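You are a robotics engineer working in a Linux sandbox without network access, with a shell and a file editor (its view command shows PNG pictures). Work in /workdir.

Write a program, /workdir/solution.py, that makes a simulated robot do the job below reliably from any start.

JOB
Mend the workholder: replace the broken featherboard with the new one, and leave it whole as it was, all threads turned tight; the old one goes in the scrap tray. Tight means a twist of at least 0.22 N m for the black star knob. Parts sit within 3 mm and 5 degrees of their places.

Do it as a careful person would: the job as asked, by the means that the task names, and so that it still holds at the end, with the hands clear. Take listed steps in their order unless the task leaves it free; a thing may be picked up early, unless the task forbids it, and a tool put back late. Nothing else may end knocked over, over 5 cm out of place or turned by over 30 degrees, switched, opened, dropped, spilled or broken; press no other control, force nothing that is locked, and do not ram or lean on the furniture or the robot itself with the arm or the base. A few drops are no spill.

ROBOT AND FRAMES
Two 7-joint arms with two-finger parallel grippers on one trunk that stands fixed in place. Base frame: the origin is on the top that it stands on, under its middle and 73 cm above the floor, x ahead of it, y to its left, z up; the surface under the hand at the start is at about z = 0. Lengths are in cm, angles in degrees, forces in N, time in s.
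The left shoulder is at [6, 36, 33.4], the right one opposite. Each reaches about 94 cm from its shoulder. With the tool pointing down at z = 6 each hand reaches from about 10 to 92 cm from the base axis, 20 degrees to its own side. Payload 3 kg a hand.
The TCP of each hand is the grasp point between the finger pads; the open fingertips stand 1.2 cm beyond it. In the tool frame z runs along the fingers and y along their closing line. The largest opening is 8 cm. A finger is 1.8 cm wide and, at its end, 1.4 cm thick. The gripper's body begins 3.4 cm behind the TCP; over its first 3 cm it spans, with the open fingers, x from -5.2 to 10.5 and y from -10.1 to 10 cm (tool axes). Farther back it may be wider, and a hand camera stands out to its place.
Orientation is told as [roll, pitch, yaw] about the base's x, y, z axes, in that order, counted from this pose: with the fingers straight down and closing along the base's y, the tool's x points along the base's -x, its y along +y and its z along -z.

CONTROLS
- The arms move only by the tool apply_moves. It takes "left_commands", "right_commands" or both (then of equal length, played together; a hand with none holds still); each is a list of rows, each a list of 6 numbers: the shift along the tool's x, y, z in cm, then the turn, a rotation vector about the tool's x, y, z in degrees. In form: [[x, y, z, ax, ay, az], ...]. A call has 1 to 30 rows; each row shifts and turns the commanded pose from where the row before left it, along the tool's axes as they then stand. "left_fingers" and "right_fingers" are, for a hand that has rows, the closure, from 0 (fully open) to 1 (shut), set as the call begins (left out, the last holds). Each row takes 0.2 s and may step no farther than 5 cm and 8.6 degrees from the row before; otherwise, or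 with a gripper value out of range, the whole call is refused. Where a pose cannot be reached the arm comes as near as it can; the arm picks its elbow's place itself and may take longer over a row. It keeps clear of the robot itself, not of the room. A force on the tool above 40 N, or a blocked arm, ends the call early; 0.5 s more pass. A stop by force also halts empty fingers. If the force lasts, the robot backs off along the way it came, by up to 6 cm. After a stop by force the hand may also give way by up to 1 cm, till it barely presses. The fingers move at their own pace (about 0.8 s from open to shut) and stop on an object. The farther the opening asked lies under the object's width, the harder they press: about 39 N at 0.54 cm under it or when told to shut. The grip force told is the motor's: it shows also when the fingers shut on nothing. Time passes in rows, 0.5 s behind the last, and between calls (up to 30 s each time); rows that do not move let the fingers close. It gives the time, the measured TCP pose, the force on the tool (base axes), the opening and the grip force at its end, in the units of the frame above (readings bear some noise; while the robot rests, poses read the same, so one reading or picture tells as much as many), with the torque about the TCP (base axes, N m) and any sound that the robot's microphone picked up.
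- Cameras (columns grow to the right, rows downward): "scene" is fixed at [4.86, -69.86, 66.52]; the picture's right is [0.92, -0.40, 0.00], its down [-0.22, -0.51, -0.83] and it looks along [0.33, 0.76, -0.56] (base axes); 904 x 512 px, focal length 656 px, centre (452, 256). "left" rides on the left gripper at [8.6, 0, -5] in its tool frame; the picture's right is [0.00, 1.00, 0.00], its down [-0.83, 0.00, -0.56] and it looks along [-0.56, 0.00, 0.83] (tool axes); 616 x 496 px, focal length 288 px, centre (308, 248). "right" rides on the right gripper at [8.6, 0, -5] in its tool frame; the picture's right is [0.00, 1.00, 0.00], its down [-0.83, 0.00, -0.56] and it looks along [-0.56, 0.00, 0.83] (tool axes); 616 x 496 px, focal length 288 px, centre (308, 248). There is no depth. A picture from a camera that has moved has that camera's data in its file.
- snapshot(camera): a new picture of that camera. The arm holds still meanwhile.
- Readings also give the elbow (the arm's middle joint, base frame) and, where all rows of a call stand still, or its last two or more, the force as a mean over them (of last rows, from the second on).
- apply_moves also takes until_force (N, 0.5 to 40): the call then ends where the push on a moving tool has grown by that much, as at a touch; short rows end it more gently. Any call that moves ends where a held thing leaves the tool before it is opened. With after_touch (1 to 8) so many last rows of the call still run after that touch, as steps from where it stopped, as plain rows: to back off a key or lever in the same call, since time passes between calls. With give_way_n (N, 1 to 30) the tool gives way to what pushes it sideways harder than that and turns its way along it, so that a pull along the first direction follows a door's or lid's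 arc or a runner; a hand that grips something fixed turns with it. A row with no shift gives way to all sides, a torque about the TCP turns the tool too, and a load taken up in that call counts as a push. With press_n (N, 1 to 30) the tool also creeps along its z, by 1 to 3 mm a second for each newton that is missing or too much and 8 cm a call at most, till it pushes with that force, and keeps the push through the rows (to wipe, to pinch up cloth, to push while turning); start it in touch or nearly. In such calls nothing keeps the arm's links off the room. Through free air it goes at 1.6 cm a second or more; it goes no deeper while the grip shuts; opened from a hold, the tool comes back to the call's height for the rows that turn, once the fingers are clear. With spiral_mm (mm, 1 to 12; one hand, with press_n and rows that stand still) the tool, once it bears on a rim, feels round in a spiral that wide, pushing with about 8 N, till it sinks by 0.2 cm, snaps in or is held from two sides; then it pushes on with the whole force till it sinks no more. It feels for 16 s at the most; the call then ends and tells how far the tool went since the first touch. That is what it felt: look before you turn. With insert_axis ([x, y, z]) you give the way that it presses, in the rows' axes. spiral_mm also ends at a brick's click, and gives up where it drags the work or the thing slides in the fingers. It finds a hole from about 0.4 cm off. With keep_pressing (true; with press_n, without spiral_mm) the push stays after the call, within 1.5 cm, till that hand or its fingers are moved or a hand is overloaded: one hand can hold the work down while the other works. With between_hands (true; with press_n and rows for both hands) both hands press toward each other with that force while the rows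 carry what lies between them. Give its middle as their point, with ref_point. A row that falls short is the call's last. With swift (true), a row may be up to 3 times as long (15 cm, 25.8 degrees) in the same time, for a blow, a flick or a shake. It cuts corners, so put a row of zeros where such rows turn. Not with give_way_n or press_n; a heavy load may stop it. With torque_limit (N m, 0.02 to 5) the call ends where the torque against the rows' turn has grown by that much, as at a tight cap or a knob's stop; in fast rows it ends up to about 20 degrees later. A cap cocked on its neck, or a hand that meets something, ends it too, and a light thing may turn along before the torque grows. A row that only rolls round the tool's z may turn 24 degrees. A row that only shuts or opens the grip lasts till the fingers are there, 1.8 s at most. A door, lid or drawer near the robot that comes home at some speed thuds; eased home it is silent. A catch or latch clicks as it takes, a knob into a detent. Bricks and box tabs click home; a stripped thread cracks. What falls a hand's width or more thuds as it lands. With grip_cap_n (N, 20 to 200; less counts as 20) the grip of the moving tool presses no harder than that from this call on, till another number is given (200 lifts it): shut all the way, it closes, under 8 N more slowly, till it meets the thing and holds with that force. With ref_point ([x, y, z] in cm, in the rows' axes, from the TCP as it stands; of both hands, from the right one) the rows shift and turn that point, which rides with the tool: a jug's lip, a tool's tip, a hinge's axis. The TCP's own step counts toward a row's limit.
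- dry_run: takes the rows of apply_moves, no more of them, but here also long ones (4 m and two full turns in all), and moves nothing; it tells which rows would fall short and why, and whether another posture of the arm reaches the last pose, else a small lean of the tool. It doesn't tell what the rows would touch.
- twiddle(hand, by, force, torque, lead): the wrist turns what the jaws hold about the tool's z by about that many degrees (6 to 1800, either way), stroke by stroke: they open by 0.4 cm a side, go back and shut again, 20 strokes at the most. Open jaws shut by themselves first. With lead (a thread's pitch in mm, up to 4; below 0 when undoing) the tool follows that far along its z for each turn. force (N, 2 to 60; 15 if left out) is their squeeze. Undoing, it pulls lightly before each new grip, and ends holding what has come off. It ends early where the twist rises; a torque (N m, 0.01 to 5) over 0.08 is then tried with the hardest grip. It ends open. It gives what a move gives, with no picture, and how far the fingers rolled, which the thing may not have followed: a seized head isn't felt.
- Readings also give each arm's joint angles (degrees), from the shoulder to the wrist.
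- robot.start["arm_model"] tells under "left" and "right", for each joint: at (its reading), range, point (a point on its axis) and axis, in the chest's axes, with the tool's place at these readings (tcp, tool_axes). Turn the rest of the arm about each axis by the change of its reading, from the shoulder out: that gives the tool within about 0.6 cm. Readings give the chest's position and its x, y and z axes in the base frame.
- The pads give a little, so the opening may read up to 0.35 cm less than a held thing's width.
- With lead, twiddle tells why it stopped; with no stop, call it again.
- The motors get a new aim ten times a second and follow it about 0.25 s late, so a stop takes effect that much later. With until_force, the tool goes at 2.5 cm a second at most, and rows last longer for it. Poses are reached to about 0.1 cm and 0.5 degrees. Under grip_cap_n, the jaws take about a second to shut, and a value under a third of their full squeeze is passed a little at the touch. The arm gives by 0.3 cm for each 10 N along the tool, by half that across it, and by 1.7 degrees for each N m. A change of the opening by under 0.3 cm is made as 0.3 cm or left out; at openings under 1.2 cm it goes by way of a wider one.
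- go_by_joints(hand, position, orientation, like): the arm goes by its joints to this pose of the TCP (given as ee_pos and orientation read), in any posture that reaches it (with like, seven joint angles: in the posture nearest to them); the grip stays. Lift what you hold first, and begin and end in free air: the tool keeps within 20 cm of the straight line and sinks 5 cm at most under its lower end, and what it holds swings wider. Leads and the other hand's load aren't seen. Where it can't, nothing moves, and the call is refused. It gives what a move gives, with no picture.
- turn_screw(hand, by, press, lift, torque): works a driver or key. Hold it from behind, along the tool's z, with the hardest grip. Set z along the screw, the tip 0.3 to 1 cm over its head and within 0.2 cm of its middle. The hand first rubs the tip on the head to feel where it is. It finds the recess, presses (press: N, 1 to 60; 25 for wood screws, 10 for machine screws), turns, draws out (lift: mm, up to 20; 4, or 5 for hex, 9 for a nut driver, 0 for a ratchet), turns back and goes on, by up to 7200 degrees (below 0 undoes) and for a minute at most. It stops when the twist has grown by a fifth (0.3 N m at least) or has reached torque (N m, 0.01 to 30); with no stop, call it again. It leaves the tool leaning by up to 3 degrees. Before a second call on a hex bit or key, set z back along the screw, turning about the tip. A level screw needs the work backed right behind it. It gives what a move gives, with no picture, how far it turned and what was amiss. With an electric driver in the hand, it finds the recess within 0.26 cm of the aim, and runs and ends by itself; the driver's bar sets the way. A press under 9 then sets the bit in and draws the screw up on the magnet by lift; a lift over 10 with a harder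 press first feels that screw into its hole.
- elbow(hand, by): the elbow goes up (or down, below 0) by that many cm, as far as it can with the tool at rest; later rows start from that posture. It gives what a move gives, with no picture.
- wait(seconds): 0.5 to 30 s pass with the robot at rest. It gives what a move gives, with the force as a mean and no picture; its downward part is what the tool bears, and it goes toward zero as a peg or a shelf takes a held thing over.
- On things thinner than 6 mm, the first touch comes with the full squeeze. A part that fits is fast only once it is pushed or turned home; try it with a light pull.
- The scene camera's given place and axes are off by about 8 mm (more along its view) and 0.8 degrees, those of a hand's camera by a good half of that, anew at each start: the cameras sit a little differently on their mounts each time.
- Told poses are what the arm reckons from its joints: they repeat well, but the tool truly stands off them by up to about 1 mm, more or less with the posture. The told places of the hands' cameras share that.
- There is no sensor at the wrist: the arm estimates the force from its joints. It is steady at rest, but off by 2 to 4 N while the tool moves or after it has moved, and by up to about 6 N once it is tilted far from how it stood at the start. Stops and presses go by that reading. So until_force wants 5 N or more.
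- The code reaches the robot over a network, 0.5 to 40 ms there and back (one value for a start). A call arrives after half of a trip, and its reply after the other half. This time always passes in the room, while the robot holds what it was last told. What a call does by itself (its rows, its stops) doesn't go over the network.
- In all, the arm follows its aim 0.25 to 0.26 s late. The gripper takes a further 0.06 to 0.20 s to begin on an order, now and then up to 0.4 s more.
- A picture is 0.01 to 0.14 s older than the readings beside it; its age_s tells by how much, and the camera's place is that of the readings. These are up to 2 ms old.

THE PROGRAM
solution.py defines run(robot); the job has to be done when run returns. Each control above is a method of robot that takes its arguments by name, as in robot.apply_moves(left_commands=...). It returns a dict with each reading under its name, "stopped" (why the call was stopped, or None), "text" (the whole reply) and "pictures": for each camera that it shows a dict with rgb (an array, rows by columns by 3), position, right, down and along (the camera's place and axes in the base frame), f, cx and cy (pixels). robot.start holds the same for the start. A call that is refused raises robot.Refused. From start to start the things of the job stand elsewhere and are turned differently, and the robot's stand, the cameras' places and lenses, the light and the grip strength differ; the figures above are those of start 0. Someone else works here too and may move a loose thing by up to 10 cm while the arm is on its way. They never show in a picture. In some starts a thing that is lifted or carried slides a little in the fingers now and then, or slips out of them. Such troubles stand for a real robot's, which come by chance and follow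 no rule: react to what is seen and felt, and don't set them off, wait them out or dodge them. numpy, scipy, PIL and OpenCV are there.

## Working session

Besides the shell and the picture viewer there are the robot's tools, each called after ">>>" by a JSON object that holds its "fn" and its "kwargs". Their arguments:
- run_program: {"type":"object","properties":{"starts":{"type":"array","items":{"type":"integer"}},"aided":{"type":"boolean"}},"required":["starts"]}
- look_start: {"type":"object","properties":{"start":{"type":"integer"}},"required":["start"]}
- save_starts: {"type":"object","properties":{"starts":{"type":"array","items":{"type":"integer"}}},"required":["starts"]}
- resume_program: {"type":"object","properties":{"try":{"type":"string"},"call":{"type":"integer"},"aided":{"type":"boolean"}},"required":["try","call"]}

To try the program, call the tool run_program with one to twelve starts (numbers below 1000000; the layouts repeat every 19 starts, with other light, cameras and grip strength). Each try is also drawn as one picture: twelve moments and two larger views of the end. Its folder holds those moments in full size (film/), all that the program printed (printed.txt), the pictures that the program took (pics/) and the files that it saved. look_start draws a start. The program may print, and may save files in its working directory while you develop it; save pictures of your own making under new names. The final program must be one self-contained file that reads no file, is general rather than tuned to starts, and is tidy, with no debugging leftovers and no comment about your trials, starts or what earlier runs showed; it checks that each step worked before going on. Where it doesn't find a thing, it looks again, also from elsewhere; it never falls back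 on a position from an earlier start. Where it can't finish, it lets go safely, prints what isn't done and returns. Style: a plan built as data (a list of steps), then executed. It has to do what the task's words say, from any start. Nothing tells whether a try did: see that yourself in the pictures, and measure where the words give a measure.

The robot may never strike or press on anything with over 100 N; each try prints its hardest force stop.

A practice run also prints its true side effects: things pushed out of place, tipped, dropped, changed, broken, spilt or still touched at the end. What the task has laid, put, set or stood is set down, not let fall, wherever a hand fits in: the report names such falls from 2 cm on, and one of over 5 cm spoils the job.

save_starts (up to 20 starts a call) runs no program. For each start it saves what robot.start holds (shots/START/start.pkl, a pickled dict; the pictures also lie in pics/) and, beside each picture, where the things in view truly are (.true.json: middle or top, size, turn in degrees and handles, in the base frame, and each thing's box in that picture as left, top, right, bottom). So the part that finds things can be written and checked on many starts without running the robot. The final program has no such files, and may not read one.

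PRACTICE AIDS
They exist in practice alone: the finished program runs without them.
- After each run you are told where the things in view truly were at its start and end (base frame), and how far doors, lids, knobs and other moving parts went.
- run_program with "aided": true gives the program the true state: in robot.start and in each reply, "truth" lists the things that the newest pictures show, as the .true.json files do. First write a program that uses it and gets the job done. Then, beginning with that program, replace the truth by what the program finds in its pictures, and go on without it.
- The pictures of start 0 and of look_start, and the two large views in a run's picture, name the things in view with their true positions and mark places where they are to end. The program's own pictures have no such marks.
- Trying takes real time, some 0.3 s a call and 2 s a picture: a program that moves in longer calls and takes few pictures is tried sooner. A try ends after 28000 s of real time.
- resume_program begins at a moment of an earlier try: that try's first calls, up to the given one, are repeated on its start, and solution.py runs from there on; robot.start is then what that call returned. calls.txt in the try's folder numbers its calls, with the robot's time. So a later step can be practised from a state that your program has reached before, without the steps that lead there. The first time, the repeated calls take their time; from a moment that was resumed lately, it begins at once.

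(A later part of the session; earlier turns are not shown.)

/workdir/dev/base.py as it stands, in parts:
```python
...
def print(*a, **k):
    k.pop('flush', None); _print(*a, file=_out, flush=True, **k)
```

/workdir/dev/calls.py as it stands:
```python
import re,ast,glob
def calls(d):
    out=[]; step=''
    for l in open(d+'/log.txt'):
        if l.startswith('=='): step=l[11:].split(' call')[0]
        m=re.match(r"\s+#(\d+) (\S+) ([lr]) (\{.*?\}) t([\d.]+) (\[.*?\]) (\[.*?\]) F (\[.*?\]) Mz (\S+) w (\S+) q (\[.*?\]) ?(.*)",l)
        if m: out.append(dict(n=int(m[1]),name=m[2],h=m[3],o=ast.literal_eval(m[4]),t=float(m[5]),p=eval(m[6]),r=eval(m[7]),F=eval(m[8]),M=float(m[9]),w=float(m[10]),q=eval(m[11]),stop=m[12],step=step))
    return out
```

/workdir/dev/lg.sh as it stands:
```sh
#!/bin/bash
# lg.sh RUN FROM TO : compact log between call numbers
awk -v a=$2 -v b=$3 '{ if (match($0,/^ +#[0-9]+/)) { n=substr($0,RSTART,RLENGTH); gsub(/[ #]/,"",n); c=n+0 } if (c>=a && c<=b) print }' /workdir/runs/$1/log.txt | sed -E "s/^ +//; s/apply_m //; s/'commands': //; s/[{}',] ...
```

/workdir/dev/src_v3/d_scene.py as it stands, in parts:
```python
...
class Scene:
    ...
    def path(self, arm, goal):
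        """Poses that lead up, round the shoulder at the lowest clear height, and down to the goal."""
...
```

```bash
cd /workdir && for d in runs/036_*; do for n in $(grep "passed its limit" $d/log.txt | awk '{print substr($1,2)}'); do echo "--- $d $n"; Q=1 W=200 dev/lg.sh $(basename $d) $((n-3)) $((n+2)) | grep '^#' | sed -E 's/the force on the tool passed its limit at/LIMIT/; s/\(the readings.*//'; done; done
```

```text
--- runs/036_start102 311
#308 l 4 t664 [35.65 36.4 10.67] [-0.3 -0.1 -90.4] F [2.6 0.2 -0.5] Mz 0.31 w 2.52 q [-34 -13 42 173 28 19 -110] 
#309 l 3 uf: 8 t665.1 [35.57 36.45 10.11] [-0.3 -0.1 -90.4] F [1 -0.2 -1.5] Mz 0.37 w 2.52 q [-34 -11 42 173 26 17 -109] 
#310 l 8 uf: 8 t666.9 [35.56 36.43 9.53] [-0.3 -0.1 -90.4] F [1.5 -2 -2.1] w 2.52 q [-36 -9 43 173 25 15 -108] STOP r6 touch
#311 l 10 press_n: 8 spiral_mm: 4 t672.5 [35.47 36.43 7.82] [-0.2 0 -90.3] F [0.2 -1.4 1.5] w 2.52 q [-42 -3 45 174 14 9 -101] STOP r10 LIMIT 44 N 
#312 l 1 fingers: 0.52 t673.5 [35.47 36.44 7.82] [-0.2 0 -90.3] F [0 -1.8 1.3] w 3.81 q [-42 -3 45 174 14 9 -101] 
#313 l 3 t674.7 [35.51 36.37 13.47] [-0.6 -0.2 -90.3] F [-0.1 0.2 -2.2] w 3.84 q [-29 -22 38 173 30 28 -111] 
--- runs/036_start120 403
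#400 l 1 fingers: 0.35 t893 [40.66 6.5 9.88] [0 0.2 152.4] F [0.5 -0.8 -0.8] w 5.24 q [-6 16 42 145 -26 25 -149] 
#401 l 12 t896 [40.28 6.69 9.85] [0.2 0.3 32.8] F [-0.3 0.1 -0.2] w 5.24 q [34 11 6 147 -2 23 75] 
#402 l 1 t896.8 [40.39 6.63 9.96] [0.1 0.3 32.5] F [-1.1 -0.6 -0.9] w 5.24 q [34 11 6 146 -2 23 75] 
#403 l 1 fingers: 1 t897.7 [40.48 6.49 9.96] [0.1 -0.2 32.5] F [-1.6 -0.4 1] Mz 0.34 w 3.72 q [34 11 6 146 -4 23 76] STOP r1 LIMIT 40 N 
#404 l 11 torque_limit: 0.6 t900.4 [40.62 6.51 9.87] [0 0 151.3] F [0.2 -4.9 0.9] w 4.04 q [-7 16 44 145 -27 26 -149] 
#405 l 1 fingers: 0.35 t901.7 [40.61 6.5 9.86] [-0.1 0 151.2] F [-1.2 -1.7 0.5] w 5.24 q [-7 16 44 145 -27 26 -149] 
--- runs/036_start120 474
#471 l 25 torque_limit: 0.35 t1057.2 [40.49 14.56 9.74] [0 0.1 161.4] F [1.5 -3.7 1.3] w 3.72 q [-5 7 34 155 -12 20 -158] 
#472 l 1 fingers: 0.35 t1058.1 [40.46 14.59 9.73] [0 -0.1 161.4] F [0.4 0.1 0.1] w 5.24 q [-5 7 34 155 -12 20 -158] 
#473 l 13 t1061.2 [40.5 14.68 9.8] [-0.1 -0.1 41.6] F [-0.5 -1.8 -0.1] w 5.24 q [23 6 8 155 -3 19 75] 
#474 l 1 fingers: 1 t1062.2 [40.6 14.6 9.81] [-0.1 -0.1 41.4] F [-0.1 0 -0.7] w 3.72 q [23 6 8 155 -3 19 75] STOP r1 LIMIT 40 N 
#475 l 25 torque_limit: 0.35 t1067.7 [40.47 14.59 9.73] [0 0 160.9] F [3 -3.4 0.6] w 3.72 q [-5 7 34 155 -12 20 -158] 
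#476 l 1 fingers: 0.35 t1069 [40.46 14.59 9.72] [0 0 160.7] F [-0.5 -1.1 0.7] w 5.24 q [-5 7 34 155 -12 20 -159] 
--- runs/036_start140 258
#255 l 4 t545.8 [35.69 40.41 11] [0.1 0.1 90] F [1.1 0.9 0] w 5.34 q [-36 -12 34 173 23 18 66] 
#256 l 3 uf: 8 t546.9 [35.7 40.42 10.52] [0.1 0.1 90] F [0.8 1.8 0.6] w 5.34 q [-36 -11 34 173 22 17 67] 
#257 l 8 uf: 8 t548.6 [35.68 40.45 10.09] [0.1 0.1 90] F [0.8 0.7 1.1] w 5.34 q [-37 -10 35 173 21 16 68] STOP r6 touch
#258 l 10 press_n: 8 spiral_mm: 4 t555.2 [35.62 40.48 3.9] [0 -0.4 90] F [1.6 0.7 -2] w 5.34 q [-22 11 2 168 -44 1 114] STOP r10 LIMIT 40 N 
#259 l 1 fingers: 0.17 t556.7 [35.6 40.49 3.83] [0 -0.3 90.1] F [0.8 0.5 -2.6] w 6.65 q [-22 11 2 168 -44 1 114] 
#260 l 4 t558.2 [35.56 40.56 13.44] [0 -0.4 90.1] F [1.9 1.3 -3.1] w 6.65 q [-33 -20 32 174 24 25 66] 
--- runs/036_start140 294
#291 l 4 t625 [35.53 40.77 10.71] [0.5 0.2 -89.7] F [-1.1 0.5 -2.7] w 5.36 q [-42 -12 41 173 28 17 -117] 
#292 l 3 uf: 8 t626.1 [35.52 40.75 10.23] [0.1 0.2 -90.1] F [-0.5 1.6 -1.3] w 5.36 q [-43 -11 42 173 26 16 -116] 
#293 l 9 uf: 8 t627.9 [35.55 40.8 9.77] [0 0.1 -90.1] F [-0.2 -1.8 1.1] w 5.36 q [-44 -9 42 173 24 15 -115] STOP r6 touch
#294 l 10 press_n: 8 spiral_mm: 4 t632.8 [35.61 40.66 6.62] [-0.6 1.5 -90.1] F [-1 -0.2 2.9] w 5.37 q [-61 3 44 171 -31 8 -77] STOP r10 LIMIT 44 N 
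#295 l 1 fingers: 0.17 t633.8 [35.61 40.67 6.58] [-0.6 1.6 -90.1] F [-0.8 -0.5 -1.3] w 6.66 q [-61 4 44 171 -32 8 -76] 
#296 l 3 t635.7 [35.57 40.57 13.42] [-0.3 1.8 -90.1] F [0.7 1 -3.1] w 6.66 q [-29 -19 27 174 16 24 -109] 
--- runs/036_start159 252
#249 l 4 t542.7 [35.62 40.44 10.91] [-0.2 -0.4 90.5] F [-1.9 0.9 0.2] Mz 0.31 w 5.37 q [-41 -13 41 173 26 18 65] 
#250 l 3 uf: 8 t543.8 [35.63 40.42 10.47] [0.3 -0.6 90.5] F [-1.5 1.4 1.1] Mz 0.34 w 5.37 q [-42 -12 42 173 24 18 66] 
#251 l 8 uf: 8 t545.4 [35.55 40.45 9.93] [0.4 -0.6 90.4] F [-5 1.3 0.2] w 5.37 q [-43 -10 43 173 23 16 67] STOP r6 touch
#252 l 10 press_n: 8 spiral_mm: 4 t567.4 [35.41 40.39 3.75] [-0.6 -1.9 89.9] F [1 0.6 0.6] w 5.37 q [-8 12 -12 168 -48 -1 119] STOP r10 LIMIT 40 N 
#253 l 1 fingers: 0.17 t568.5 [35.4 40.4 3.72] [-0.6 -1.9 90] F [0.2 0.7 1.1] w 6.67 q [-8 12 -12 168 -48 -1 119] 
#254 l 4 t570.7 [35.41 40.43 13.44] [-0.6 -1.7 89.9] F [0.7 1 1.1] w 6.67 q [19 -21 -36 174 -32 26 104] 
--- runs/036_start159 306
#303 l 4 t681.1 [35.53 36.26 10.66] [-0.1 -0.1 59.7] F [-0.6 2 1.5] Mz 0.32 w 2.73 q [-37 -14 47 173 32 19 38] 
#304 l 3 uf: 8 t682.2 [35.49 36.41 10.13] [-0.1 0 59.8] F [-0.5 1.9 0.9] Mz 0.48 w 2.73 q [-38 -12 48 173 31 17 38] 
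#305 l 8 uf: 8 t683.8 [35.49 36.36 9.56] [-0.1 0 59.8] F [-1.4 2 1.4] Mz 0.41 w 2.73 q [-40 -10 48 173 30 15 39] STOP r5 touch
#306 l 10 press_n: 8 spiral_mm: 4 t689.6 [35.41 36.46 7.82] [0.1 0.1 59.9] F [-2 1.7 2.7] w 2.73 q [-48 -4 53 174 18 9 46] STOP r10 LIMIT 47 N 
#307 l 1 fingers: 0.5 t690.6 [35.42 36.47 7.82] [0.1 0.1 59.9] F [-1.2 1.5 1.5] w 4.02 q [-48 -4 53 174 18 9 47] 
#308 l 3 t691.7 [35.48 36.43 13.47] [0.5 0.1 59.9] F [-1.1 0.7 0] w 4.02 q [-34 -23 44 173 34 29 36] 
--- runs/036_start178 335
#332 l 4 t785.8 [35.43 40.46 10.61] [0.2 0.1 -90.1] F [-1 1 -1.2] w 5.35 q [-41 -12 41 173 28 18 -117] 
#333 l 3 uf: 8 t787 [35.46 40.56 10.13] [0.2 0.1 -90.1] F [1.3 0 -2.5] w 5.35 q [-42 -11 42 173 26 16 -116] 
#334 l 8 uf: 8 t789.1 [35.4 40.55 9.02] [0.2 0 -90.1] F [0.8 -1.4 -3] w 5.35 q [-45 -7 43 173 22 12 -114] 
#335 l 7 uf: 14 t791.2 [35.52 40.53 6.66] [0.2 0 -90.1] F [-0.9 -1.1 -2.8] w 5.35 q [-54 2 40 173 -15 6 -89] STOP r7 LIMIT 40 N 
#336 l 1 fingers: 0.17 t792.7 [35.52 40.53 6.65] [0.2 0 -90.2] F [-0.1 -0.7 -0.5] w 6.65 q [-54 2 40 173 -15 6 -89] 
#337 l 3 t794.2 [35.59 40.52 13.49] [0.1 0.1 -90.1] F [-0.4 1.2 -1.4] w 6.65 q [-47 -24 51 172 40 30 -125] 
--- runs/036_start178 500
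#497 l 25 torque_limit: 0.35 t1158.5 [35.46 44.5 9.79] [0 -0.1 -147] F [2 -3.3 0.5] w 3.74 q [12 -8 -34 172 -16 15 -152] 
#498 l 1 fingers: 0.35 t1159.9 [35.46 44.5 9.78] [-0.1 -0.1 -147] F [-0.4 0.1 -0.4] w 5.21 q [12 -8 -34 172 -17 15 -152] 
#499 l 13 t1163 [35.29 44.63 9.71] [-0.1 -0.1 93.5] F [0.1 -0.7 -1.7] w 5.21 q [-21 -7 5 173 2 14 76] 
#500 l 1 fingers: 1 t1164 [35.47 44.63 9.84] [-0.2 -0.1 93.1] F [-1 0.8 -0.6] w 3.74 q [-21 -7 5 173 2 14 75] STOP r1 LIMIT 40 N 
#501 l 25 torque_limit: 0.35 t1165.9 [35.53 44.57 9.83] [-0.1 -0.1 41.4] F [-1.3 1.9 -0.7] w 4.03 q [-14 -7 -3 172 -1 14 26] STOP r7 the torque grew by the amount asked; the commanded pose is now the 
#502 l 1 fingers: 0.35 t1166.8 [35.53 44.57 9.82] [-0.2 -0.1 41.5] F [-1.4 0.3 -0.7] w 5.21 q [-14 -7 -3 172 -1 14 26] 
--- runs/036_start197 337
#334 l 1 t741.9 [35.39 36.75 13.48] [0 0 90.3] F [-1.8 -0.7 0.5] w 3.74 q [-36 -24 46 173 37 29 64] 
#335 l 3 t743 [35.37 36.67 11.53] [0 0 90.3] F [-0.9 -1.5 2.1] w 3.74 q [-38 -18 49 173 36 22 65] 
#336 l 3 uf: 8 t744.1 [35.38 36.65 10.97] [0 0 90.3] F [-2.1 -2.4 1.3] w 3.74 q [-39 -16 49 173 35 20 66] 
#337 l 8 uf: 8 t745.6 [35.49 36.7 10.45] [0.2 -0.3 90.3] F [1.5 -1.1 -2.4] Mz 0 w 3.74 q [-41 -14 51 173 33 19 67] STOP r5 LIMIT 40 N 
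#338 l 30 press_n: 5 t752.2 [35.37 36.43 10.39] [0.3 -0.4 -142.2] F [0.9 -9.7 7.4] w 3.74 q [-15 -10 18 175 14 16 -153] 
#339 l 5 uf: 8 t753.2 [35.37 36.42 10.39] [0.3 -0.4 -142.5] F [0.8 -5.7 -0.6] w 3.74 q [-32 -12 40 174 28 18 -162] STOP r2 touch
```

```bash
cd /workdir && for r in 036_start121 036_start159; do n=$(grep ' elbow ' runs/$r/log.txt | awk '{print substr($1,2)}'); echo $r $n; Q=1 W=200 dev/lg.sh $r $((n-6)) $((n+4)) | grep '^#\|!!'; done; echo; Q=1 W=220 dev/lg.sh 036_start120 233 256 | grep -v "^T\|search"
```

```text
036_start121 426
#420 l 9 uf: 8 t1015.2 [35.49 36.58 10.34] [-0.3 0 90.4] F [-1.6 -1.9 -1.2] w 3.73 q [-41 -13 51 173 35 18 66] STOP r7 touch
#421 l 29 press_n: 5 t1021.5 [35.46 36.53 10.24] [-0.2 0 -140.7] F [3 -4.2 4] w 3.73 q [-4 -10 4 175 2 15 -143] 
#422 l 5 uf: 8 t1023.1 [35.47 36.52 10.24] [-0.2 -0.1 -140.6] F [-0.5 -0.2 -0.5] w 3.73 q [-4 -10 4 175 2 15 -143] 
!! TROUBLE in start_thread left front knob : the thread did not take the front knob
#423 l 7 uf: 25 t1023.8 [35.47 36.52 10.24] [-0.2 -0.1 -140.6] F [-0.6 -0.8 -0.8] w 3.73 q [-4 -10 4 175 2 15 -143] 
#424 l 1 fingers: 0.37 t1024.8 [35.46 36.52 10.24] [-0.2 -0.1 -140.6] F [-0.8 -0.4 -0.7] w 5.02 q [-4 -10 4 175 2 15 -143] 
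#425 l 1 t1025.6 [35.42 36.5 10.19] [-2.7 -3.1 -140.4] F [-3 -0.3 -0.6] w 5.02 q [-4 -9 4 172 1 21 -142] 
#426 elbow l by: -1.5 t1027.6 [35.43 36.51 10.2] [-2.7 -3 -140.4] F [-2.3 0.2 -0.3] w 5.02 q [-52 -15 62 171 35 25 -165] 
#427 l 1 t1028.3 [35.49 36.5 10.33] [0 -0.4 -141.1] F [-2.2 0.2 -2.1] w 5.02 q [-48 -15 60 172 41 20 -169] 
#428 l 2 t1029.3 [35.49 36.51 13.58] [0 -0.3 -141] F [0 0.4 1.2] w 5.02 q [-42 -27 55 172 44 32 -171] 
#429 go_by_j l position: [39.58 39.47 24] like: [-6 -30 -0 163 0 47 -150] t1032.3 [39.6 39.46 23.99] [0.2 0 -144.1] F [-1.3 0.6 -0.8] w 5.02 q [-5 -30 -1 163 -0 47 -150] 
#430 snap s061
036_start159 363
#357 l 10 press_n: 8 spiral_mm: 4 t812.4 [35.46 36.4 10.41] [0.4 0.1 89.4] F [-0.6 2.1 -0.1] w 3.75 q [-36 -12 44 173 29 18 70] STOP r10 it sank and bears again or is held from two sides; the commande
#358 l 30 press_n: 5 t819 [35.58 36.58 10.32] [0.3 -0.4 -145.2] F [-5.6 -9.3 5.5] w 3.75 q [2 -10 -3 174 -0 15 -146] 
#359 l 5 uf: 8 t819.9 [35.58 36.58 10.32] [0.3 -0.4 -145.3] F [1.3 1.2 2.8] w 3.75 q [5 -10 -8 174 -4 15 -144] STOP r2 touch
#360 l 1 t820.6 [35.58 36.58 10.32] [0.2 -0.4 -145.3] F [1 1.5 2.9] w 3.75 q [5 -10 -8 174 -4 15 -144] 
#361 l 1 fingers: 0.35 t821.7 [35.57 36.58 10.31] [0.2 -0.4 -145.3] F [0.8 1.9 2.7] w 5.16 q [5 -10 -8 174 -4 15 -144] 
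#362 l 1 t822.5 [35.54 36.63 10.27] [-1.9 -3.7 -145.2] F [0.7 1.6 2.5] Mz 0.34 w 5.16 q [6 -9 -8 172 -3 21 -145] 
#363 elbow l by: -1.5 t824.4 [35.57 36.63 10.28] [-1.8 -3.6 -145.3] F [-0.1 2.1 3] w 5.16 q [50 -15 -62 170 -34 25 -124] 
#364 l 1 t825.1 [35.58 36.53 10.34] [0.1 -0.8 -145.3] F [-0.1 2.2 2.7] w 5.16 q [47 -15 -60 172 -39 21 -121] 
#365 l 9 t827.4 [35.53 36.66 10.31] [0.2 -0.1 36] F [0 1.1 1.6] w 5.16 q [28 -11 -38 174 -25 17 52] 
#366 l 1 fingers: 1 t828.5 [35.6 36.61 10.33] [0 -0.2 35.8] F [3 -0.7 1.2] w 3.75 q [28 -11 -38 174 -25 16 51] 
#367 l 22 torque_limit: 0.35 t833.5 [35.34 36.52 10.27] [0.1 -0.5 179.4] F [-5.8 -3.5 1.5] Mz 0.44 w 3.75 q [56 -20 -72 171 -52 25 -147] 

#233 l 9 uf: 9 t490.6 [37.82 -18.28 1.77] [0 -0.2 -74.4] F [0.3 0.9 0.6] w 6.72 q [58 42 1 107 -2 30 -14] 
#234 l 1 fingers: 1 t491.9 [37.82 -18.28 1.76] [0 -0.2 -74.4] F [0.3 1 0.6] w 0 q [58 42 1 107 -2 30 -14] 
!! TROUBLE in take new fb studs : the fingers did not get the new fb or not it alone
#235 l 1 fingers: 0.84 t493.1 [37.82 -18.28 1.76] [0 -0.2 -74.4] F [0.3 0.9 0.7] w 1.28 q [58 42 1 107 -2 30 -14] 
#236 l 5 t494.6 [37.89 -18.25 13.49] [0 0.1 -74.8] F [-0.1 -0.8 -2.6] w 1.28 q [57 28 3 110 -2 42 -14] 
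?? crossing options 18 cost 3.51 legs 1
#237 l 3 t503.4 [37.82 -18.32 21.97] [0 0 -74.8] F [-1 -0.6 -0.8] w 1.28 q [56 21 4 108 -2 52 -14] 
#238 go_by_j l position: [60.28 -6.62 30] like: [38 27 0 86 -0 67 -127] t506.8 [60.35 -6.66 29.92] [-0.1 -0.3 -165.5] F [0.2 -1 -1] w 1.28 q [35 27 3 85 -2 68 -126] 
#239 snap s026
#240 go_by_j l position: [57.08 0.34 30] like: [35 14 0 104 -0 61 -70] t513.3 [57.11 0.3 30] [0.1 0.3 -105.2] F [0.2 -2.7 0.4] w 1.28 q [36 14 -0 104 -0 61 -70] 
#241 snap s027
?? crossing options 12 cost 4.33 legs 2
!! REFUSED go_by_joints it found no way there; nothing moved
#242 l 12 t521.3 [40.84 -8.11 42.5] [3 -11.7 -65.6] F [-0.6 0.6 -0.1] w 1.28 q [44 -7 7 116 1 59 -14] 
X [left hand out of reach approached as far as the arm can: row 10 (row 10: the arm would meet the other arm; short by 1 cm and 2 degrees)]
!! TROUBLE in look_round new fb   : the left hand did not arrive
#243 go_by_j l position: [60.28 -6.62 30] like: [38 27 0 86 -0 67 -127] t530.5 [60.28 -6.61 29.97] [-0.1 -0.2 -165.1] F [0.3 -1.9 0.2] w 1.28 q [36 27 3 86 -1 68 -126] 
#244 snap s028
#245 go_by_j l position: [57.08 0.34 30] like: [35 14 0 104 -0 61 -70] t537.6 [57.1 0.32 29.96] [0.2 0 -105.5] F [-2.1 0.1 -1.2] w 1.28 q [36 14 -1 104 0 61 -71] 
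#246 snap s029
?? crossing options 12 cost 4.22 legs 2
#247 l 3 t543.8 [57.1 0.37 38.01] [0.1 0 -105.6] F [-0.1 -1 -0.8] w 1.28 q [35 12 0 96 -0 72 -71] 
!! REFUSED go_by_joints it found no way there; nothing moved
#248 l 12 t546.7 [36.42 -6.86 51.56] [0.9 -11.2 -71.7] F [30.9 -0.6 -19.3] Mz 1.44 w 1.28 q [42 -13 10 109 5 73 -20] 
!! TROUBLE in look_round new fb   : the left hand did not arrive
!! REFUSED go_by_joints it found no way there; nothing moved
#249 l 18 t553.2 [39.62 -7.91 50.85] [5.9 -12.9 -88.5] F [9.3 13.2 -6.2] w 1.28 q [43 -10 8 108 5 68 -38] 
X [left hand out of reach approached as far as the arm can: row 3 (row 3: the arm would meet the other arm; short by 0.6 cm and 2 degrees)]
!! TROUBLE in look_round new fb   : the left hand did not arrive
#250 go_by_j l position: [42.11 32.7 56] like: [5 -17 -0 101 0 118 -0] t555.1 [42.11 32.7 55.99] [-0.1 21.9 -5.3] F [1.2 0.6 0] w 1.28 q [6 -17 -0 101 0 118 0] 
#251 snap s030
#252 snap s031
#253 go_by_j l position: [60.28 -6.62 30] like: [38 27 -0 86 -0 67 -167] t571.9 [60.25 -6.67 29.97] [-0.1 -0.2 154.8] F [-0.1 0.8 -1] w 1.28 q [36 27 3 86 -2 68 -166] 
#254 snap s032
#255 go_by_j l position: [57.08 0.34 30] like: [35 14 0 104 -0 61 -70] t578.7 [57.13 0.31 29.97] [0.1 0 -105.3] F [-1 -0.2 -0.3] w 1.28 q [37 14 -2 104 1 61 -71] 
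#256 snap s033
?? crossing options 12 cost 4.08 legs 1
```

```bash
cd /workdir && sed -n 1,260p dev/src/d_scene.py
```

```text
# ---------------------------------------------------------------- the things of the job

HOVER = 13.5               # height of the TCP between moves, clear of the whole stack
LOWEST_OVER_STUDS = 3.97   # any lower, and the gripper's body meets the studs
LEVEL = 4.0                # the lean up to which a part lies level
PLAY = 1.3                 # how much wider than a part the open fingers stand
TRAY_PLAY = 0.7            # and how much between the walls of the tray
NO_WAY = 100.0             # the cost of what cannot be done

STUD_BLOCKS = [block(rectangle(x - 0.8, x + 0.8, -0.8, 0.8), 0, STUD_TOP) for x in STUDS]
FULL_STACK = [block(rectangle(-6.5, 13.4, -2.7, 2.7), 0, 6.6), block(rectangle(-6.2, 6.2, -2.2, 2.2), 0, 10.1)]
WALLS = [block(rectangle(-200, -57, -200, 200), 0, 100), block(rectangle(-200, 200, 38, 200), 0, 100)]
TABLE = [block(circle(300, count=4), -50, 0)]


@dataclass(eq=False)
class Thing:
    """Something on the table, with its pose as last seen."""
    name: str
    kind: Kind
    frame: np.ndarray = None
    on_studs: bool = False
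    ghosts: tuple = ()        # places where it has just been looked for in vain

    @property
    def middle(self):
        return placed(self.frame, self.kind.middle)

    def blocks(self):
        return [] if self.frame is None else blocks_at(self.frame, self.kind.shape.blocks)


@dataclass(eq=False)
class Part(Thing):
    """A part of the workholder, and how the fingers take it."""
    seat: np.ndarray = None   # its place in the workholder's frame
    waist: float = 0.0        # height of the middle of the gripped faces
    hold: float = 0.0         # height of the TCP in the plain grip
    turns: int = 2            # how many ways round it can be gripped
    shifts: tuple = (0.0,)    # where along its x it can be gripped
    fussy: bool = False       # whether it goes on the studs only in a plain grip
    berth: np.ndarray = None  # the place on the table that is kept free for it
    dropped: bool = False     # whether it came to its place by a fall

    def width(self, grasp):
        return float(np.ptp(self.kind.shape.points(grasp)[:, 1]))

    @cached_property
    def grips(self):
        """The poses that the tool can have in the part's frame, and their costs: 0 for a plain grip."""
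        pinches = [(0.0, pose(yaw=360 * turn / self.turns)) for turn in range(self.turns)]
        if self.kind is KNOB:
            pinches += [(1.5, frame @ pose(yaw=30)) for _, frame in pinches]
        elif self.kind is not WASHER:
            pinches += [(1.5, frame @ pose(roll=90)) for _, frame in pinches]
        tilts = [(0.01 * abs(tilt), pose(pitch=180 + tilt)) for tilt in range(-180, 180, 15)]
        depths = [(3 * abs(back), pose(z=self.waist - self.hold - back)) for back in (0, 0.3, 0.65, 1, -0.6)]
        spots = [(0.4 * abs(x), pose(x, z=self.waist)) for x in self.shifts]
        ways = list(itertools.product(spots, pinches, tilts, depths))
        return (np.array([np.linalg.multi_dot([frame for _, frame in way]) for way in ways]),
                np.array([sum(cost for cost, _ in way) for way in ways]))


@dataclass(eq=False)
class Hold:
    """A way to take a part: with which arm, and the part's pose in its tool's axes."""
    cost: float
    arm: Arm
    grasp: np.ndarray
    plain: bool


def make_parts():
    board = dict(waist=0.7, shifts=(0.0, 2.0, 4.0, 7.0, -2.0, -4.0))
    parts = [
        Part("broken featherboard", OLD_BOARD, seat=pose(z=1.8), hold=1.75, **board),
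        Part("new featherboard", NEW_BOARD, seat=pose(z=1.8), hold=1.75, fussy=True, **board),
        Part("spacer", SPACER, seat=pose(z=3.2), waist=1.0, hold=1.6, shifts=(0.0, 3.0, -3.0)),
        Part("orange featherboard", ORANGE_BOARD, seat=pose(z=5.2), hold=1.4, **board),
    ]
    for end, x in zip(("rear", "front"), STUDS):
        parts.append(Part(f"{end} washer", WASHER, seat=pose(x, z=6.6), waist=0.4, hold=1.35, turns=24))
        parts.append(Part(f"{end} knob", KNOB, seat=pose(x, z=7.4), waist=2.05, hold=2.2, turns=6, fussy=True))
    for part in parts:
        part.on_studs = part.kind is not NEW_BOARD
    return {part.name: part for part in parts}


def hovering(tool):
    return shifted(tool, z=max(HOVER - tool[2, 3], 2.0))


def by_cost(options):
    return sorted(options, key=lambda option: option[0])


def cheapest(options, extra):
    """The option for which its own cost, listed with it in rising order, plus extra is least."""
    best = (NO_WAY, None)
    for cost, option in options:
        if cost >= best[0]:
            break
        best = min(best, (cost + extra(option), option), key=lambda pair: pair[0])
    return best


class Scene:
    """Where everything is, and where the hands can go."""

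    def __init__(self, arms):
        self.arms = arms
        self.plate = Thing("workholder", PLATE)
        self.leaflet = Thing("leaflet", LEAFLET)
        self.tray = Thing("scrap tray", TRAY)
        self.parts = make_parts()
        self.doubtful = []     # blocks where setting down has not worked
        self.measurer = None   # the arm that last measured the workholder; the arms disagree a little

    def seat(self, part):
        return self.plate.frame @ part.seat

    def locate(self, thing, frame):
        """Notes where a thing is; what is on the studs goes with the workholder."""
        if thing is self.plate:
            for part in self.parts.values():
                if part.on_studs:
                    part.frame = frame @ (part.seat if part.frame is None else inverse(thing.frame) @ part.frame)
        elif thing.kind.period == 180 and thing.frame is not None and frame[:, 0] @ thing.frame[:, 0] < 0:
            frame = frame @ pose(yaw=180)
        thing.frame = frame

    def in_place(self, part):
        wrong_way = part.kind.period == 360 and part.frame[:, 0] @ self.plate.frame[:, 0] < 0
        return part.on_studs and part.frame[2, 3] < part.seat[2, 3] + 0.3 and not wrong_way

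    def in_tray(self, part):
        points = part.kind.shape.points(inverse(self.tray.frame) @ part.frame)
        return bool((np.abs(points) < (12.2, 5.7, 3.0)).all())

    def blocks(self, but=None, workholder=True):
        """The blocks of everything on the table, but for one thing and perhaps the workholder."""
        left_out = [but] + [arm.part for arm in self.arms]
        things = [self.leaflet, self.tray] + [part for part in self.parts.values() if workholder or not part.on_studs]
        blocks = [planes for thing in things if thing not in left_out for planes in thing.blocks()]
        if workholder and self.plate.frame is not None and but is not self.plate:
            blocks += self.plate.blocks() + blocks_at(self.plate.frame, STUD_BLOCKS)
        return blocks

    def barred(self, thing):
        """Blocks in which a thing's middle is not: its ghosts, the other things, and what is out of bounds."""
        twins = [other.middle for other in self.parts.values() if other is not thing and other.frame is not None
                 and other.kind is thing.kind]
        columns = [block(circle(2.2, *place[:2], 8), -1, 100) for place in [*thing.ghosts, *twins]]
        return columns + self.bounds(None) + self.blocks(thing) * (thing is not self.tray)

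    def ground_for(self, part, reach):
        """What a part can have come to lie on, with the places where it cannot be raised out of sight."""
        barred = self.bounds(None)
        if self.leaflet.frame is not None:
            barred += blocks_at(self.leaflet.frame, [block(rectangle(-20, 20, -8.5, 8.5), 0, 100)])
        return Ground(self.blocks(part) + barred, part.middle, reach + part.kind.size)

    def fall(self, part, frame):
        """How far the part would drop from this pose."""
        ground = Ground(self.blocks(part), frame[:3, 3], 15)
        return -float(ground.lift_for(part.kind.shape.points(frame)))

    def walls(self):
        return [] if self.plate.frame is None else blocks_at(self.plate.frame, WALLS)

    def robot(self, arm):
        """What of the robot itself an arm has to keep away from, or with no arm a part."""
        blocks = [block(circle(5 if arm else 8, count=8), 0, 100)]
        for other in self.arms:
            blocks.append(block(circle(10.3, *other.shoulder[:2], 12), 0, 45))
            if arm and other is not arm:
                blocks.append(block(circle(12.5, *other.shoulder[:2], 12), 22, 70))
                blocks.append(block(circle(14, *other.lookout()[:2, 3], 8), 52, 100))
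        return blocks

    def bounds(self, arm):
        return self.walls() + self.robot(arm)

    @staticmethod
    def hindrance(arm, tool, opening, blocks, give=0.0):
        """The cost of having the hand at a pose and on the way to it: 0 if easy, NO_WAY if it cannot be."""
        way = np.array([tool, hovering(tool), tool @ pose(z=-3)])
        strain = arm.strain(way[:2]).max()
        fingers = placed(tool, finger_points(opening))
        if strain > 1 or fingers[:, 2].min() < 0.1 - 2 * give:
            return NO_WAY
        finger_gap = clearance(fingers, blocks)
        body_gap = hull_gap = clearance(placed_at_each(way, BODY).reshape(-1, 3), blocks + TABLE)
        if body_gap < 2 or lean(tool) < SLANTED:
            hull_gap = clearance(np.vstack([arm.hull(frame) for frame in way]), blocks + TABLE)
        if hull_gap < 0.4 or finger_gap < 0.1 - give:
            return NO_WAY
        cramp = 2 * max(0, 2 - body_gap) if body_gap > 0.2 else 10 + 4 * max(0, 2 - hull_gap)
        balked = sum(apart(failed, tool) < 3 and failed[:, 0] @ tool[:, 0] > 0.9 for failed in arm.balked)
        return 4 * strain ** 2 + cramp + 6 * max(0, 0.6 - finger_gap) + 5 * balked

    def holds(self, part, frame, on_studs, margin=5.0):
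        """The ways to take the part at frame that cost at most a margin more than the best, in order."""
        tools, odd = part.grips
        placings = frame @ tools
        slant, skew = 180 - lean(placings), np.degrees(np.arcsin(np.clip(np.abs(placings[:, 2, 1]), 0, 1)))
        backward = (part.kind.period == 360) & (tools[:, 0, 0] > 0)
        costs = odd + 0.14 * slant + 0.1 * skew + 0.7 * backward
        usable = (odd == 0) if on_studs else (slant < 53) & (skew < 12 + 2 * part.kind.size)
        others = self.blocks(part, not on_studs)
        blocks = {arm: others + self.bounds(arm) for arm in self.arms}
        holds, best = [], NO_WAY
        for i in sorted(np.flatnonzero(usable), key=costs.__getitem__):
            if costs[i] > best + margin:
                break
            grasp = inverse(tools[i])
            closing = placed(placings[i], finger_points(part.width(grasp) + 0.5))
            if clearance(placed(tools[i], BODY), part.kind.shape.blocks) < 0.3 or clearance(closing, others) < 0.1:
                continue
            for arm in self.arms:
                cost = costs[i] + 2 * (not arm.calibrated) + 0.5 * (arm is not self.measurer)
                cost += self.hindrance(arm, placings[i], part.width(grasp) + PLAY, blocks[arm])
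                if cost < NO_WAY:
                    holds.append(Hold(cost, arm, grasp, odd[i] == 0))
                    best = min(best, cost)
        return sorted(holds, key=lambda hold: hold.cost)

    def lies_ready(self, part):
        """Whether a part lies upright on the table, where it is easy to take."""
        flat = lean(part.frame) < LEVEL and part.frame[2, 3] < TRAY_FLOOR / 2
        return flat and any(hold.plain and hold.cost < 2 for hold in self.holds(part, part.frame, False, 2))

    def places(self, part, target, rest=np.eye(4)):
        """The poses at which the part may end on the studs, in the tray or on the table, with their costs."""
        if target == "studs":
            yaws = np.arange(0, 360, part.kind.period or 15)
            return [(2.0 * (part.kind is SPACER and yaw > 0), self.seat(part) @ pose(yaw=yaw)) for yaw in yaws]
        if target == "tray":
            return [(abs(x), self.tray.frame @ pose(x, yaw=yaw) @ pose(-part.kind.middle[0], z=TRAY_FLOOR) @ lying)
                    for x in (0, 0.8, -0.8) for yaw in (0, 180) for lying in part.kind.rests[:2]]
        yaws = np.arange(0, 360, 30) if lean(rest) > LEVEL or part.kind.size > 5 else np.arange(0, 360, 60)
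        spots = grid(span(42, 2) + 3, np.arange(-32, 25, 2), [0], [0], [0], yaws)
        spots = spots[length(spots[:, :2] - (3, 0)) < 43]
        frames = self.plate.frame @ twists(spots) @ rest
        in_reach = np.any([np.abs(arm.polar(frames[:, :3, 3])[0] - 53) < 22 for arm in self.arms], axis=0)
        points = placed_at_each(frames, part.kind.shape.edges[::7, 0])
        kept = [planes for other in self.parts.values() if other.on_studs and other is not part
                and other.berth is not None for planes in blocks_at(other.berth, other.kind.shape.blocks)]
        ground = Ground(self.blocks(part) + self.bounds(None) + self.doubtful + kept, self.plate.middle, 60, 0.6)
        room = ground.room_round(points)
        costs = (0.06 * length(spots[:, :2]) + 0.3 * np.abs(np.sin(np.radians(spots[:, 5])))
                 + 0.1 * np.maximum(spots[:, 1], 0) + 0.6 * np.maximum(5 + 7 * (lean(rest) > LEVEL) - room, 0))
        usable = in_reach & (room > 3) & (points[..., 0].min(1) > 8)
        return [(costs[i], frames[i]) for i in np.argsort(costs) if usable[i]]

    def berth(self, arm, part, grasp, target, places):
        """The best of the places for a part held with this grasp: (cost, place)."""
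        blocks = self.blocks(part, target != "studs") + self.bounds(arm)
```

```bash
cd /workdir && sed -n 260,395p dev/src/d_scene.py; for d in runs/02[6-9]_* runs/036_*; do [ -f $d/log.txt ] && { a=$(grep -c "REFUSED" $d/log.txt); b=$(grep -c "other arm" $d/log.txt); c=$(grep -c "was blocked" $d/log.txt); [ $((a+b+c)) -gt 0 ] && echo $d refused $a otherarm $b blocked $c; }; done
```

```text
        blocks = self.blocks(part, target != "studs") + self.bounds(arm)
        if target != "studs":
            blocks += blocks_at(self.plate.frame, FULL_STACK)
        opening = part.width(grasp) + (TRAY_PLAY if target == "tray" else PLAY)
        if not places:
            return NO_WAY, None
        costs, frames = (np.array(column) for column in zip(*places))
        tools = frames @ inverse(grasp)
        strain = arm.strain(tools)
        usable = np.flatnonzero((strain < 1) & (lean(tools) > 100))
        least = costs + 4 * strain ** 2
        cost, best = cheapest(((least[i], i) for i in usable[np.argsort(least[usable])]),
                              lambda i: costs[i] - least[i] + self.hindrance(arm, tools[i], opening, blocks, 0.4))
        return (cost, frames[best]) if cost < NO_WAY / 2 else (NO_WAY, None)

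    def reserve(self, parts):
        """Keeps a place on the table for each part, so that the small ones leave room for the large."""
        for part in sorted(parts, key=lambda part: -part.kind.size):
            places = self.places(part, "table")
            hold = self.direct(part, self.holds(part, part.frame, True), "table", places)[1]
            part.berth = hold and self.berth(hold.arm, part, hold.grasp, "table", places)[1]

    def direct(self, part, holds, target, places):
        """The best of the holds for taking the part straight to one of the places: (cost, hold)."""
        options = [(hold.cost, hold) for hold in holds if hold.plain or not (part.fussy and target == "studs")]
        return cheapest(options, lambda hold: self.berth(hold.arm, part, hold.grasp, target, places)[0])

    def route(self, part, target):
        """The hold to take the part with, and the places to put it down at on the way, if that is needed."""
        tipped = lean(part.frame)
        toppled = tipped > LEVEL and not part.on_studs
        if toppled and target != "tray":
            return self.righting(part)
        holds, places = self.holds(part, part.frame, part.on_studs), self.places(part, target)
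        cost, hold = self.direct(part, holds, target, places)
        if target == "table" or cost < 7 + 5 * toppled:
            return hold, None
        if toppled and tipped < 180 - LEVEL:
            return (hold, None) if hold else self.righting(part)

        def by_way_of(frame):
            first = self.direct(part, holds[:6], "table", [(0.0, frame)])[0]
            return first if first >= NO_WAY else first + self.direct(
                part, self.holds(part, frame, False, 1.5), target, places)[0]

        free = self.places(part, "table", part.kind.rests[int(tipped > 90)])
        longer, stopover = cheapest(free[:4500:23], by_way_of)
        if longer + 3 < cost:
            return self.direct(part, holds[:6], "table", [(0.0, stopover)])[1], [(0.0, stopover)]
        if hold:
            return hold, None
        nearer = by_cost((cost - 2 * frame[:, 0] @ places[0][1][:, 0] + 2, frame) for cost, frame in free
                         if apart(frame, part.frame) > 8 or frame[:, 0] @ part.frame[:, 0] < 0.9)
        return self.direct(part, holds, "table", nearer)[1], nearer

    def righting(self, part):
        """The hold and the places on the table that leave a toppled part most nearly upright."""
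        kind = part.kind
        tools = np.array([pose(pitch=pitch, roll=roll) @ DOWN for pitch, roll in grid(span(75, 2.5), span(40, 5))])
        tools = tools[lean(tools) > 102]
        body = placed_at_each(tools, BODY)[..., 2].min(1)
        options = []
        for hold in self.holds(part, part.frame, False, 20):
            frames = tools @ hold.grasp
            underside = placed_at_each(frames, kind.shape.edges[::3, 0])[..., 2].min(1)
            fingers = placed_at_each(tools, finger_points(part.width(hold.grasp) + PLAY))[..., 2].min(1)
            floor = np.minimum(underside, fingers)
            left = lean(frames) if 180 in kind.rolls else 90 - np.abs(90 - lean(frames))
            stage = np.searchsorted(kind.tips, left + 8)
            height = placed_at_each(frames, kind.middle[None])[:, 0, 2] - floor
            costs = (30 * stage + 0.15 * np.abs(left - np.unique(np.abs(kind.rolls))[stage]) + height
                     + 0.05 * (180 - lean(tools)) + 2 * np.maximum(2 + floor - body, 0))
            costs += NO_WAY * ((body < floor + 0.5) | (fingers < underside - 0.6) | ((stage > 0) & (height > 4)))
            for level in np.unique(stage[costs < NO_WAY]):
                best = np.where(stage == level, costs, NO_WAY).argmin()
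                options.append((hold.cost + costs[best], (level, hold, shifted(frames[best], z=-floor[best]))))
        failures = np.zeros(len(kind.rolls))
        for _, (level, hold, rest) in by_cost(options):
            if failures[level] < 10:
                places = [(cost, frame) for cost, frame in self.places(part, "table", shifted(rest, *-rest[:2, 3]))
                          if frame[:, 0] @ part.frame[:, 0] < 0.6]
                if self.berth(hold.arm, part, hold.grasp, "table", places)[1] is not None:
                    return hold, places
                failures[level] += 1
        return None, None

    def haul(self, part):
        """How to slide a hemmed-in part to where it can be taken: the arm, its pose on the part, and the shift."""
        middle, ground, facing = part.middle, self.ground_for(part, 22), heading(self.plate.frame[:, 0])
        points = middle + (part.kind.shape.points(part.frame) - middle) * (0.85, 0.85, 1)
        top = Ground(part.blocks(), middle, 8)
        blocks = {arm: self.blocks(part) + self.bounds(arm) for arm in self.arms}

        def hindrance(arm, tool, shift=(0, 0, 0)):
            return self.hindrance(arm, shifted(tool, *shift), 0, blocks[arm])

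        hands = []
        for x, yaw, tilt in grid((0, 4, -4) if part.kind.size > 5 else [0], range(0, 360, 15), span(40, 10)):
            spot = middle + x * part.frame[:3, 0]
            tool = pose(*spot[:2], top.under(spot) + 1.4, facing + yaw, tilt) @ DOWN
            hands += [(hindrance(arm, tool) + 0.1 * abs(tilt) + 0.5 * abs(x) + 2 * (not arm.calibrated), (arm, tool))
                      for arm in self.arms]
        hands, options = by_cost(hands)[:20], []
        for way, distance in grid(range(0, 360, 30), (1, 2, 4, 7, 10, 14, 20)):
            shift = distance * pose(yaw=facing + way)[:3, 0]
            lifts = ground.lift_for(points + np.linspace(0, shift, 20)[:, None])
            if lifts[1:].max() < max(lifts[0], 0) + 0.4:
                cost, hand = cheapest(hands, lambda hand: max(hindrance(*hand, shift / 2), hindrance(*hand, shift)))
                options += [(0.25 * distance + cost / 2, (*hand, shift))] if hand else []

        def taking(option):
            holds = self.holds(part, shifted(part.frame, *option[2]), False, 0)
            return holds[0].cost if holds else NO_WAY

        return cheapest(by_cost(options), taking)[1]

    def viewpoint(self, arm, thing, wish):
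        """A pose near the wished one from which the hand's camera sees the thing well: (cost, pose)."""
        hiding = self.blocks(thing, workholder=thing is not self.plate)
        blocks = self.blocks() + self.bounds(arm)
        points = thing.kind.shape.points(thing.frame)
        points = points[points[:, 2] > points[:, 2].mean() - 0.01][::3]
        aside = (0, 5, -5, 10, -10, 17, -17)
        moves = grid(aside, aside, (0, 6, 14), (0, 40, -40, 90, -90, 180))
        costs = 0.1 * np.linalg.norm(moves[:, :3], axis=1) + 0.01 * np.abs(moves[:, 3])
        options = ((costs[i], shifted(turned(wish, wish[:3, 3], moves[i, 3]), *moves[i, :3]))
                   for i in np.argsort(costs))

        def extra(tool):
            cost = self.hindrance(arm, tool, arm.opening, blocks)
            return cost if cost >= NO_WAY else cost + 10 * max(0, 0.75 - arm.share_in_sight(tool, points, hiding))

        return cheapest(options, extra)

    def crossing(self, arm, goal):
        """The lowest clear way to a goal by the joints: the pose where it begins, and its legs as (pose, angles)."""
runs/027_start72 refused 1 otherarm 1 blocked 0
runs/028_start87 refused 1 otherarm 0 blocked 0
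runs/029_start93 refused 2 otherarm 2 blocked 0
runs/029_start99 refused 1 otherarm 0 blocked 0
runs/036_start116 refused 1 otherarm 1 blocked 0
runs/036_start120 refused 3 otherarm 2 blocked 0
runs/036_start121 refused 0 otherarm 0 blocked 1
runs/036_start197 refused 0 otherarm 0 blocked 1
```

```bash
cd /workdir && for r in 027_start72 028_start87 029_start93 029_start99 036_start116; do echo "=== $r"; grep -E -B1 -A2 "REFUSED" runs/$r/log.txt | sed -E "s/^ +//; s/[{}',]//g" | cut -c1-200; grep -m2 -E "go_by_j . \{'position': \[[0-9.]+, -?[0-9.]+, 56" runs/$r/log.txt | cut -c1-100; done; for r in 036_start121 036_start197; do n=$(grep 'was blocked' runs/$r/log.txt | awk '{print substr($1,2)}'); echo "=== $r"; Q=1 W=230 dev/lg.sh $r $((n-2)) $((n+2)) | grep '^#\|!!'; done
python3 - <<'EOF'
import sys; sys.path.insert(0,'dev')
import glob
from calls import calls
import numpy as np
print("large forces in free air")
for d in sorted(glob.glob('runs/02[6-9]_*')+glob.glob('runs/036_*')):
    try: cs=calls(d)
    except Exception as e: continue
    for c in cs:
        if c['p'][2]>12.5 and np.linalg.norm(c['F'])>8: print(d,c['n'],c['name'],c['h'],c['p'],c['F'],c['step'])
EOF
```

```text
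=== 027_start72
#127 snap s020
!! REFUSED go_by_joints it found no way there; nothing moved
#128 apply_m r commands: 18 t294.3 [13.94 12.1 24.01] [-0.2 0.0 31.2] F [-0.8 -1.2 1.1] Mz -0.06 w 5.05 q [69.0 -3.0 12.0 137.0 1.0 46.0 49.0] 
X [right hand out of reach approached as far as the arm can: row 18 (row 18: the arm would meet the other arm; short by 0.1 cm and 5.0 degrees)]
    #1 go_by_j r {'position': [33.61, -12.53, 56.0], 'like': [40.0, -17.0, -0.0, 101.0, 0.0, 118.0, 
    #2 go_by_j l {'position': [39.18, 50.56, 56.0], 'like': [-24.0, -17.0, 0.0, 101.0, -0.0, 118.0, 
=== 028_start87
> calibrate right new featherboard (([30.87 32.25 0.0] 159.2 0.0) [-0.04 0.02 0.46 -0.12 -0.06 0.09]) cpu 10.4
!! REFUSED go_by_joints it found no way there; nothing moved
#285 apply_m r commands: 12 t614.4 [30.95 32.25 13.52] [0.1 0.0 159.1] F [-0.9 -0.5 -0.2] Mz -0.05 w 7.99 q [58.0 46.0 16.0 81.0 -14.0 55.0 -82.0] 
#286 snap s045
    #1 go_by_j r {'position': [32.59, -11.38, 56.0], 'like': [43.0, -17.0, -0.0, 101.0, -0.0, 118.0,
    #2 go_by_j l {'position': [38.11, 52.79, 56.0], 'like': [-28.0, -17.0, -0.0, 101.0, 0.0, 118.0, 
=== 029_start93
#236 apply_m l commands: 9 t503.8 [30.4 -33.08 38.07] [-0.1 0.0 146.1] F [2.0 -1.4 -1.8] Mz -0.01 w 5.38 q [68.0 37.0 4.0 58.0 -3.0 85.0 -142.0] 
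!! REFUSED go_by_joints it found no way there; nothing moved
#237 apply_m l commands: 30 t504.5 [30.82 -32.82 38.01] [-0.1 0.0 146.6] F [1.2 -1.4 -1.6] Mz 0.07 w 5.38 q [68.0 36.0 4.0 59.0 -3.0 85.0 -142.0] 
X [left hand out of reach approached as far as the arm can: row 1 (row 1: the arm would meet the other arm; short by 2.2 cm and 3.0 degrees)]
!! TROUBLE in set_down left table  : the left hand did not arrive
!! REFUSED go_by_joints it found no way there; nothing moved
#238 apply_m l commands: 30 t506.2 [30.83 -32.83 38.06] [-0.1 0.1 146.6] F [0.9 -1.2 -1.8] Mz 0.02 w 5.38 q [68.0 36.0 4.0 59.0 -3.0 85.0 -142.0] 
X [left hand out of reach approached as far as the arm can: row 1 (row 1: the arm would meet the other arm; short by 2.8 cm and 3.0 degrees)]
    #1 go_by_j r {'position': [41.28, -27.66, 56.0], 'like': [13.0, -17.0, -0.0, 101.0, -0.0, 118.0,
    #2 go_by_j l {'position': [40.77, 25.72, 56.0], 'like': [16.0, -17.0, 0.0, 101.0, 0.0, 118.0, -0
=== 029_start99
#272 apply_m r commands: 1 fingers: 0.16 t711.3 [13.82 11.64 13.49] [0.0 0.0 -132.1] F [-1.0 0.6 -1.5] Mz 0.25 w 6.71 q [74.0 9.0 7.0 141.0 -2.0 30.0 -146.0] 
!! REFUSED go_by_joints it found no way there; nothing moved
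#273 apply_m r commands: 6 t713.7 [8.89 11.65 13.49] [0.0 0.0 -132.1] F [1.5 1.3 0.9] Mz 0.1 w 6.71 q [60.0 9.0 26.0 142.0 -8.0 30.0 -136.0] 
#274 apply_m r commands: 6 t715.5 [8.87 11.73 5.01] [0.0 0.0 -132.1] F [-1.4 -1.5 0.5] Mz 0.21 w 6.71 q [60.0 24.0 23.0 139.0 -27.0 20.0 -122.0] 
    #1 go_by_j r {'position': [35.05, -14.33, 56.0], 'like': [37.0, -17.0, 0.0, 101.0, -0.0, 118.0, 
    #2 go_by_j l {'position': [42.2, 37.75, 56.0], 'like': [-3.0, -17.0, 0.0, 101.0, 0.0, 118.0, 0.0
=== 036_start116
#290 snap s039
!! REFUSED go_by_joints it found no way there; nothing moved
#291 apply_m r commands: 18 t668.0 [16.11 12.86 24.0] [0.1 0.1 38.1] F [-1.4 0.3 -1.1] Mz 0.05 w 1.69 q [69.0 -1.0 9.0 135.0 0.0 46.0 40.0] 
X [right hand out of reach approached as far as the arm can: row 17 (row 17: the arm would meet the other arm; short by 0.2 cm and 6.0 degrees)]
    #1 go_by_j r {'position': [32.12, -10.85, 56.0], 'like': [44.0, -17.0, -0.0, 101.0, -0.0, 118.0,
    #2 go_by_j l {'position': [40.32, 47.68, 56.0], 'like': [-19.0, -17.0, 0.0, 101.0, 0.0, 118.0, 0
=== 036_start121
#295 l 3 uf: 8 t691.2 [35.43 40.67 10.48] [-0.4 -0.3 90.9] F [-1.2 0.2 -0.2] w 5.35 q [-42 -12 41 174 27 17 64] 
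#296 l 8 uf: 8 t692.9 [35.49 40.61 10.06] [-0.4 -0.2 90.9] F [-1.5 -0.4 0] w 5.35 q [-42 -10 42 173 26 16 65] STOP r6 touch
#297 l 10 press_n: 8 spiral_mm: 4 t697.2 [35.42 40.53 7.01] [0.1 -2.5 90.5] F [-1.8 -2.2 0.4] w 5.35 q [-64 1 50 172 -27 7 102] STOP r10 the arm was blocked (arm near the robots body); the commanded pose is now the measured one
#298 l 8 uf: 14 t701.2 [35.43 40.51 4.05] [0.1 -2.3 90.4] F [-1.2 -0.2 -2.1] w 5.35 q [6 10 -15 172 -7 -1 89] 
#299 l 1 fingers: 0.17 t702.2 [35.42 40.49 3.94] [0.1 -2.3 90.4] F [-1.4 -0.4 -1.7] w 6.64 q [6 10 -14 171 -7 -1 89] 
=== 036_start197
#245 l 3 uf: 8 t539 [35.4 40.66 10.51] [-0.4 -0.1 90.7] F [-0.8 -0.5 0.8] Mz 0 w 5.34 q [-41 -12 41 174 27 17 64] 
#246 l 9 uf: 8 t540.9 [35.42 40.6 10.01] [-0.4 0 90.7] F [-1.5 -0.3 2.6] w 5.34 q [-42 -10 42 173 26 15 64] STOP r7 touch
#247 l 10 press_n: 8 spiral_mm: 4 t545.4 [35.41 40.51 7.06] [-0.1 -2.7 90.3] F [-0.2 -0.9 0.3] w 5.34 q [-63 1 48 172 -28 7 103] STOP r10 the arm was blocked (arm near the robots body); the commanded pose is now the measured one
#248 l 8 uf: 14 t549.4 [35.41 40.53 3.98] [-0.1 -2.5 90.2] F [-0.6 -0.9 -0.2] w 5.34 q [7 10 -16 172 -8 -2 89] 
#249 l 1 fingers: 0.17 t550.5 [35.41 40.49 3.93] [-0.1 -2.5 90.2] F [-0.7 -0.6 1.1] w 6.63 q [7 10 -16 172 -8 -2 89] 
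large forces in free air
runs/028_start81 312 apply_m l [48.2, -2.25, 13.46] [-1.0, -7.4, -3.3] screw_on front knob
runs/036_start120 248 apply_m l [36.42, -6.86, 51.56] [30.9, -0.6, -19.3] fit new featherboard
runs/036_start120 249 apply_m l [39.62, -7.91, 50.85] [9.3, 13.2, -6.2] fit new featherboard
```

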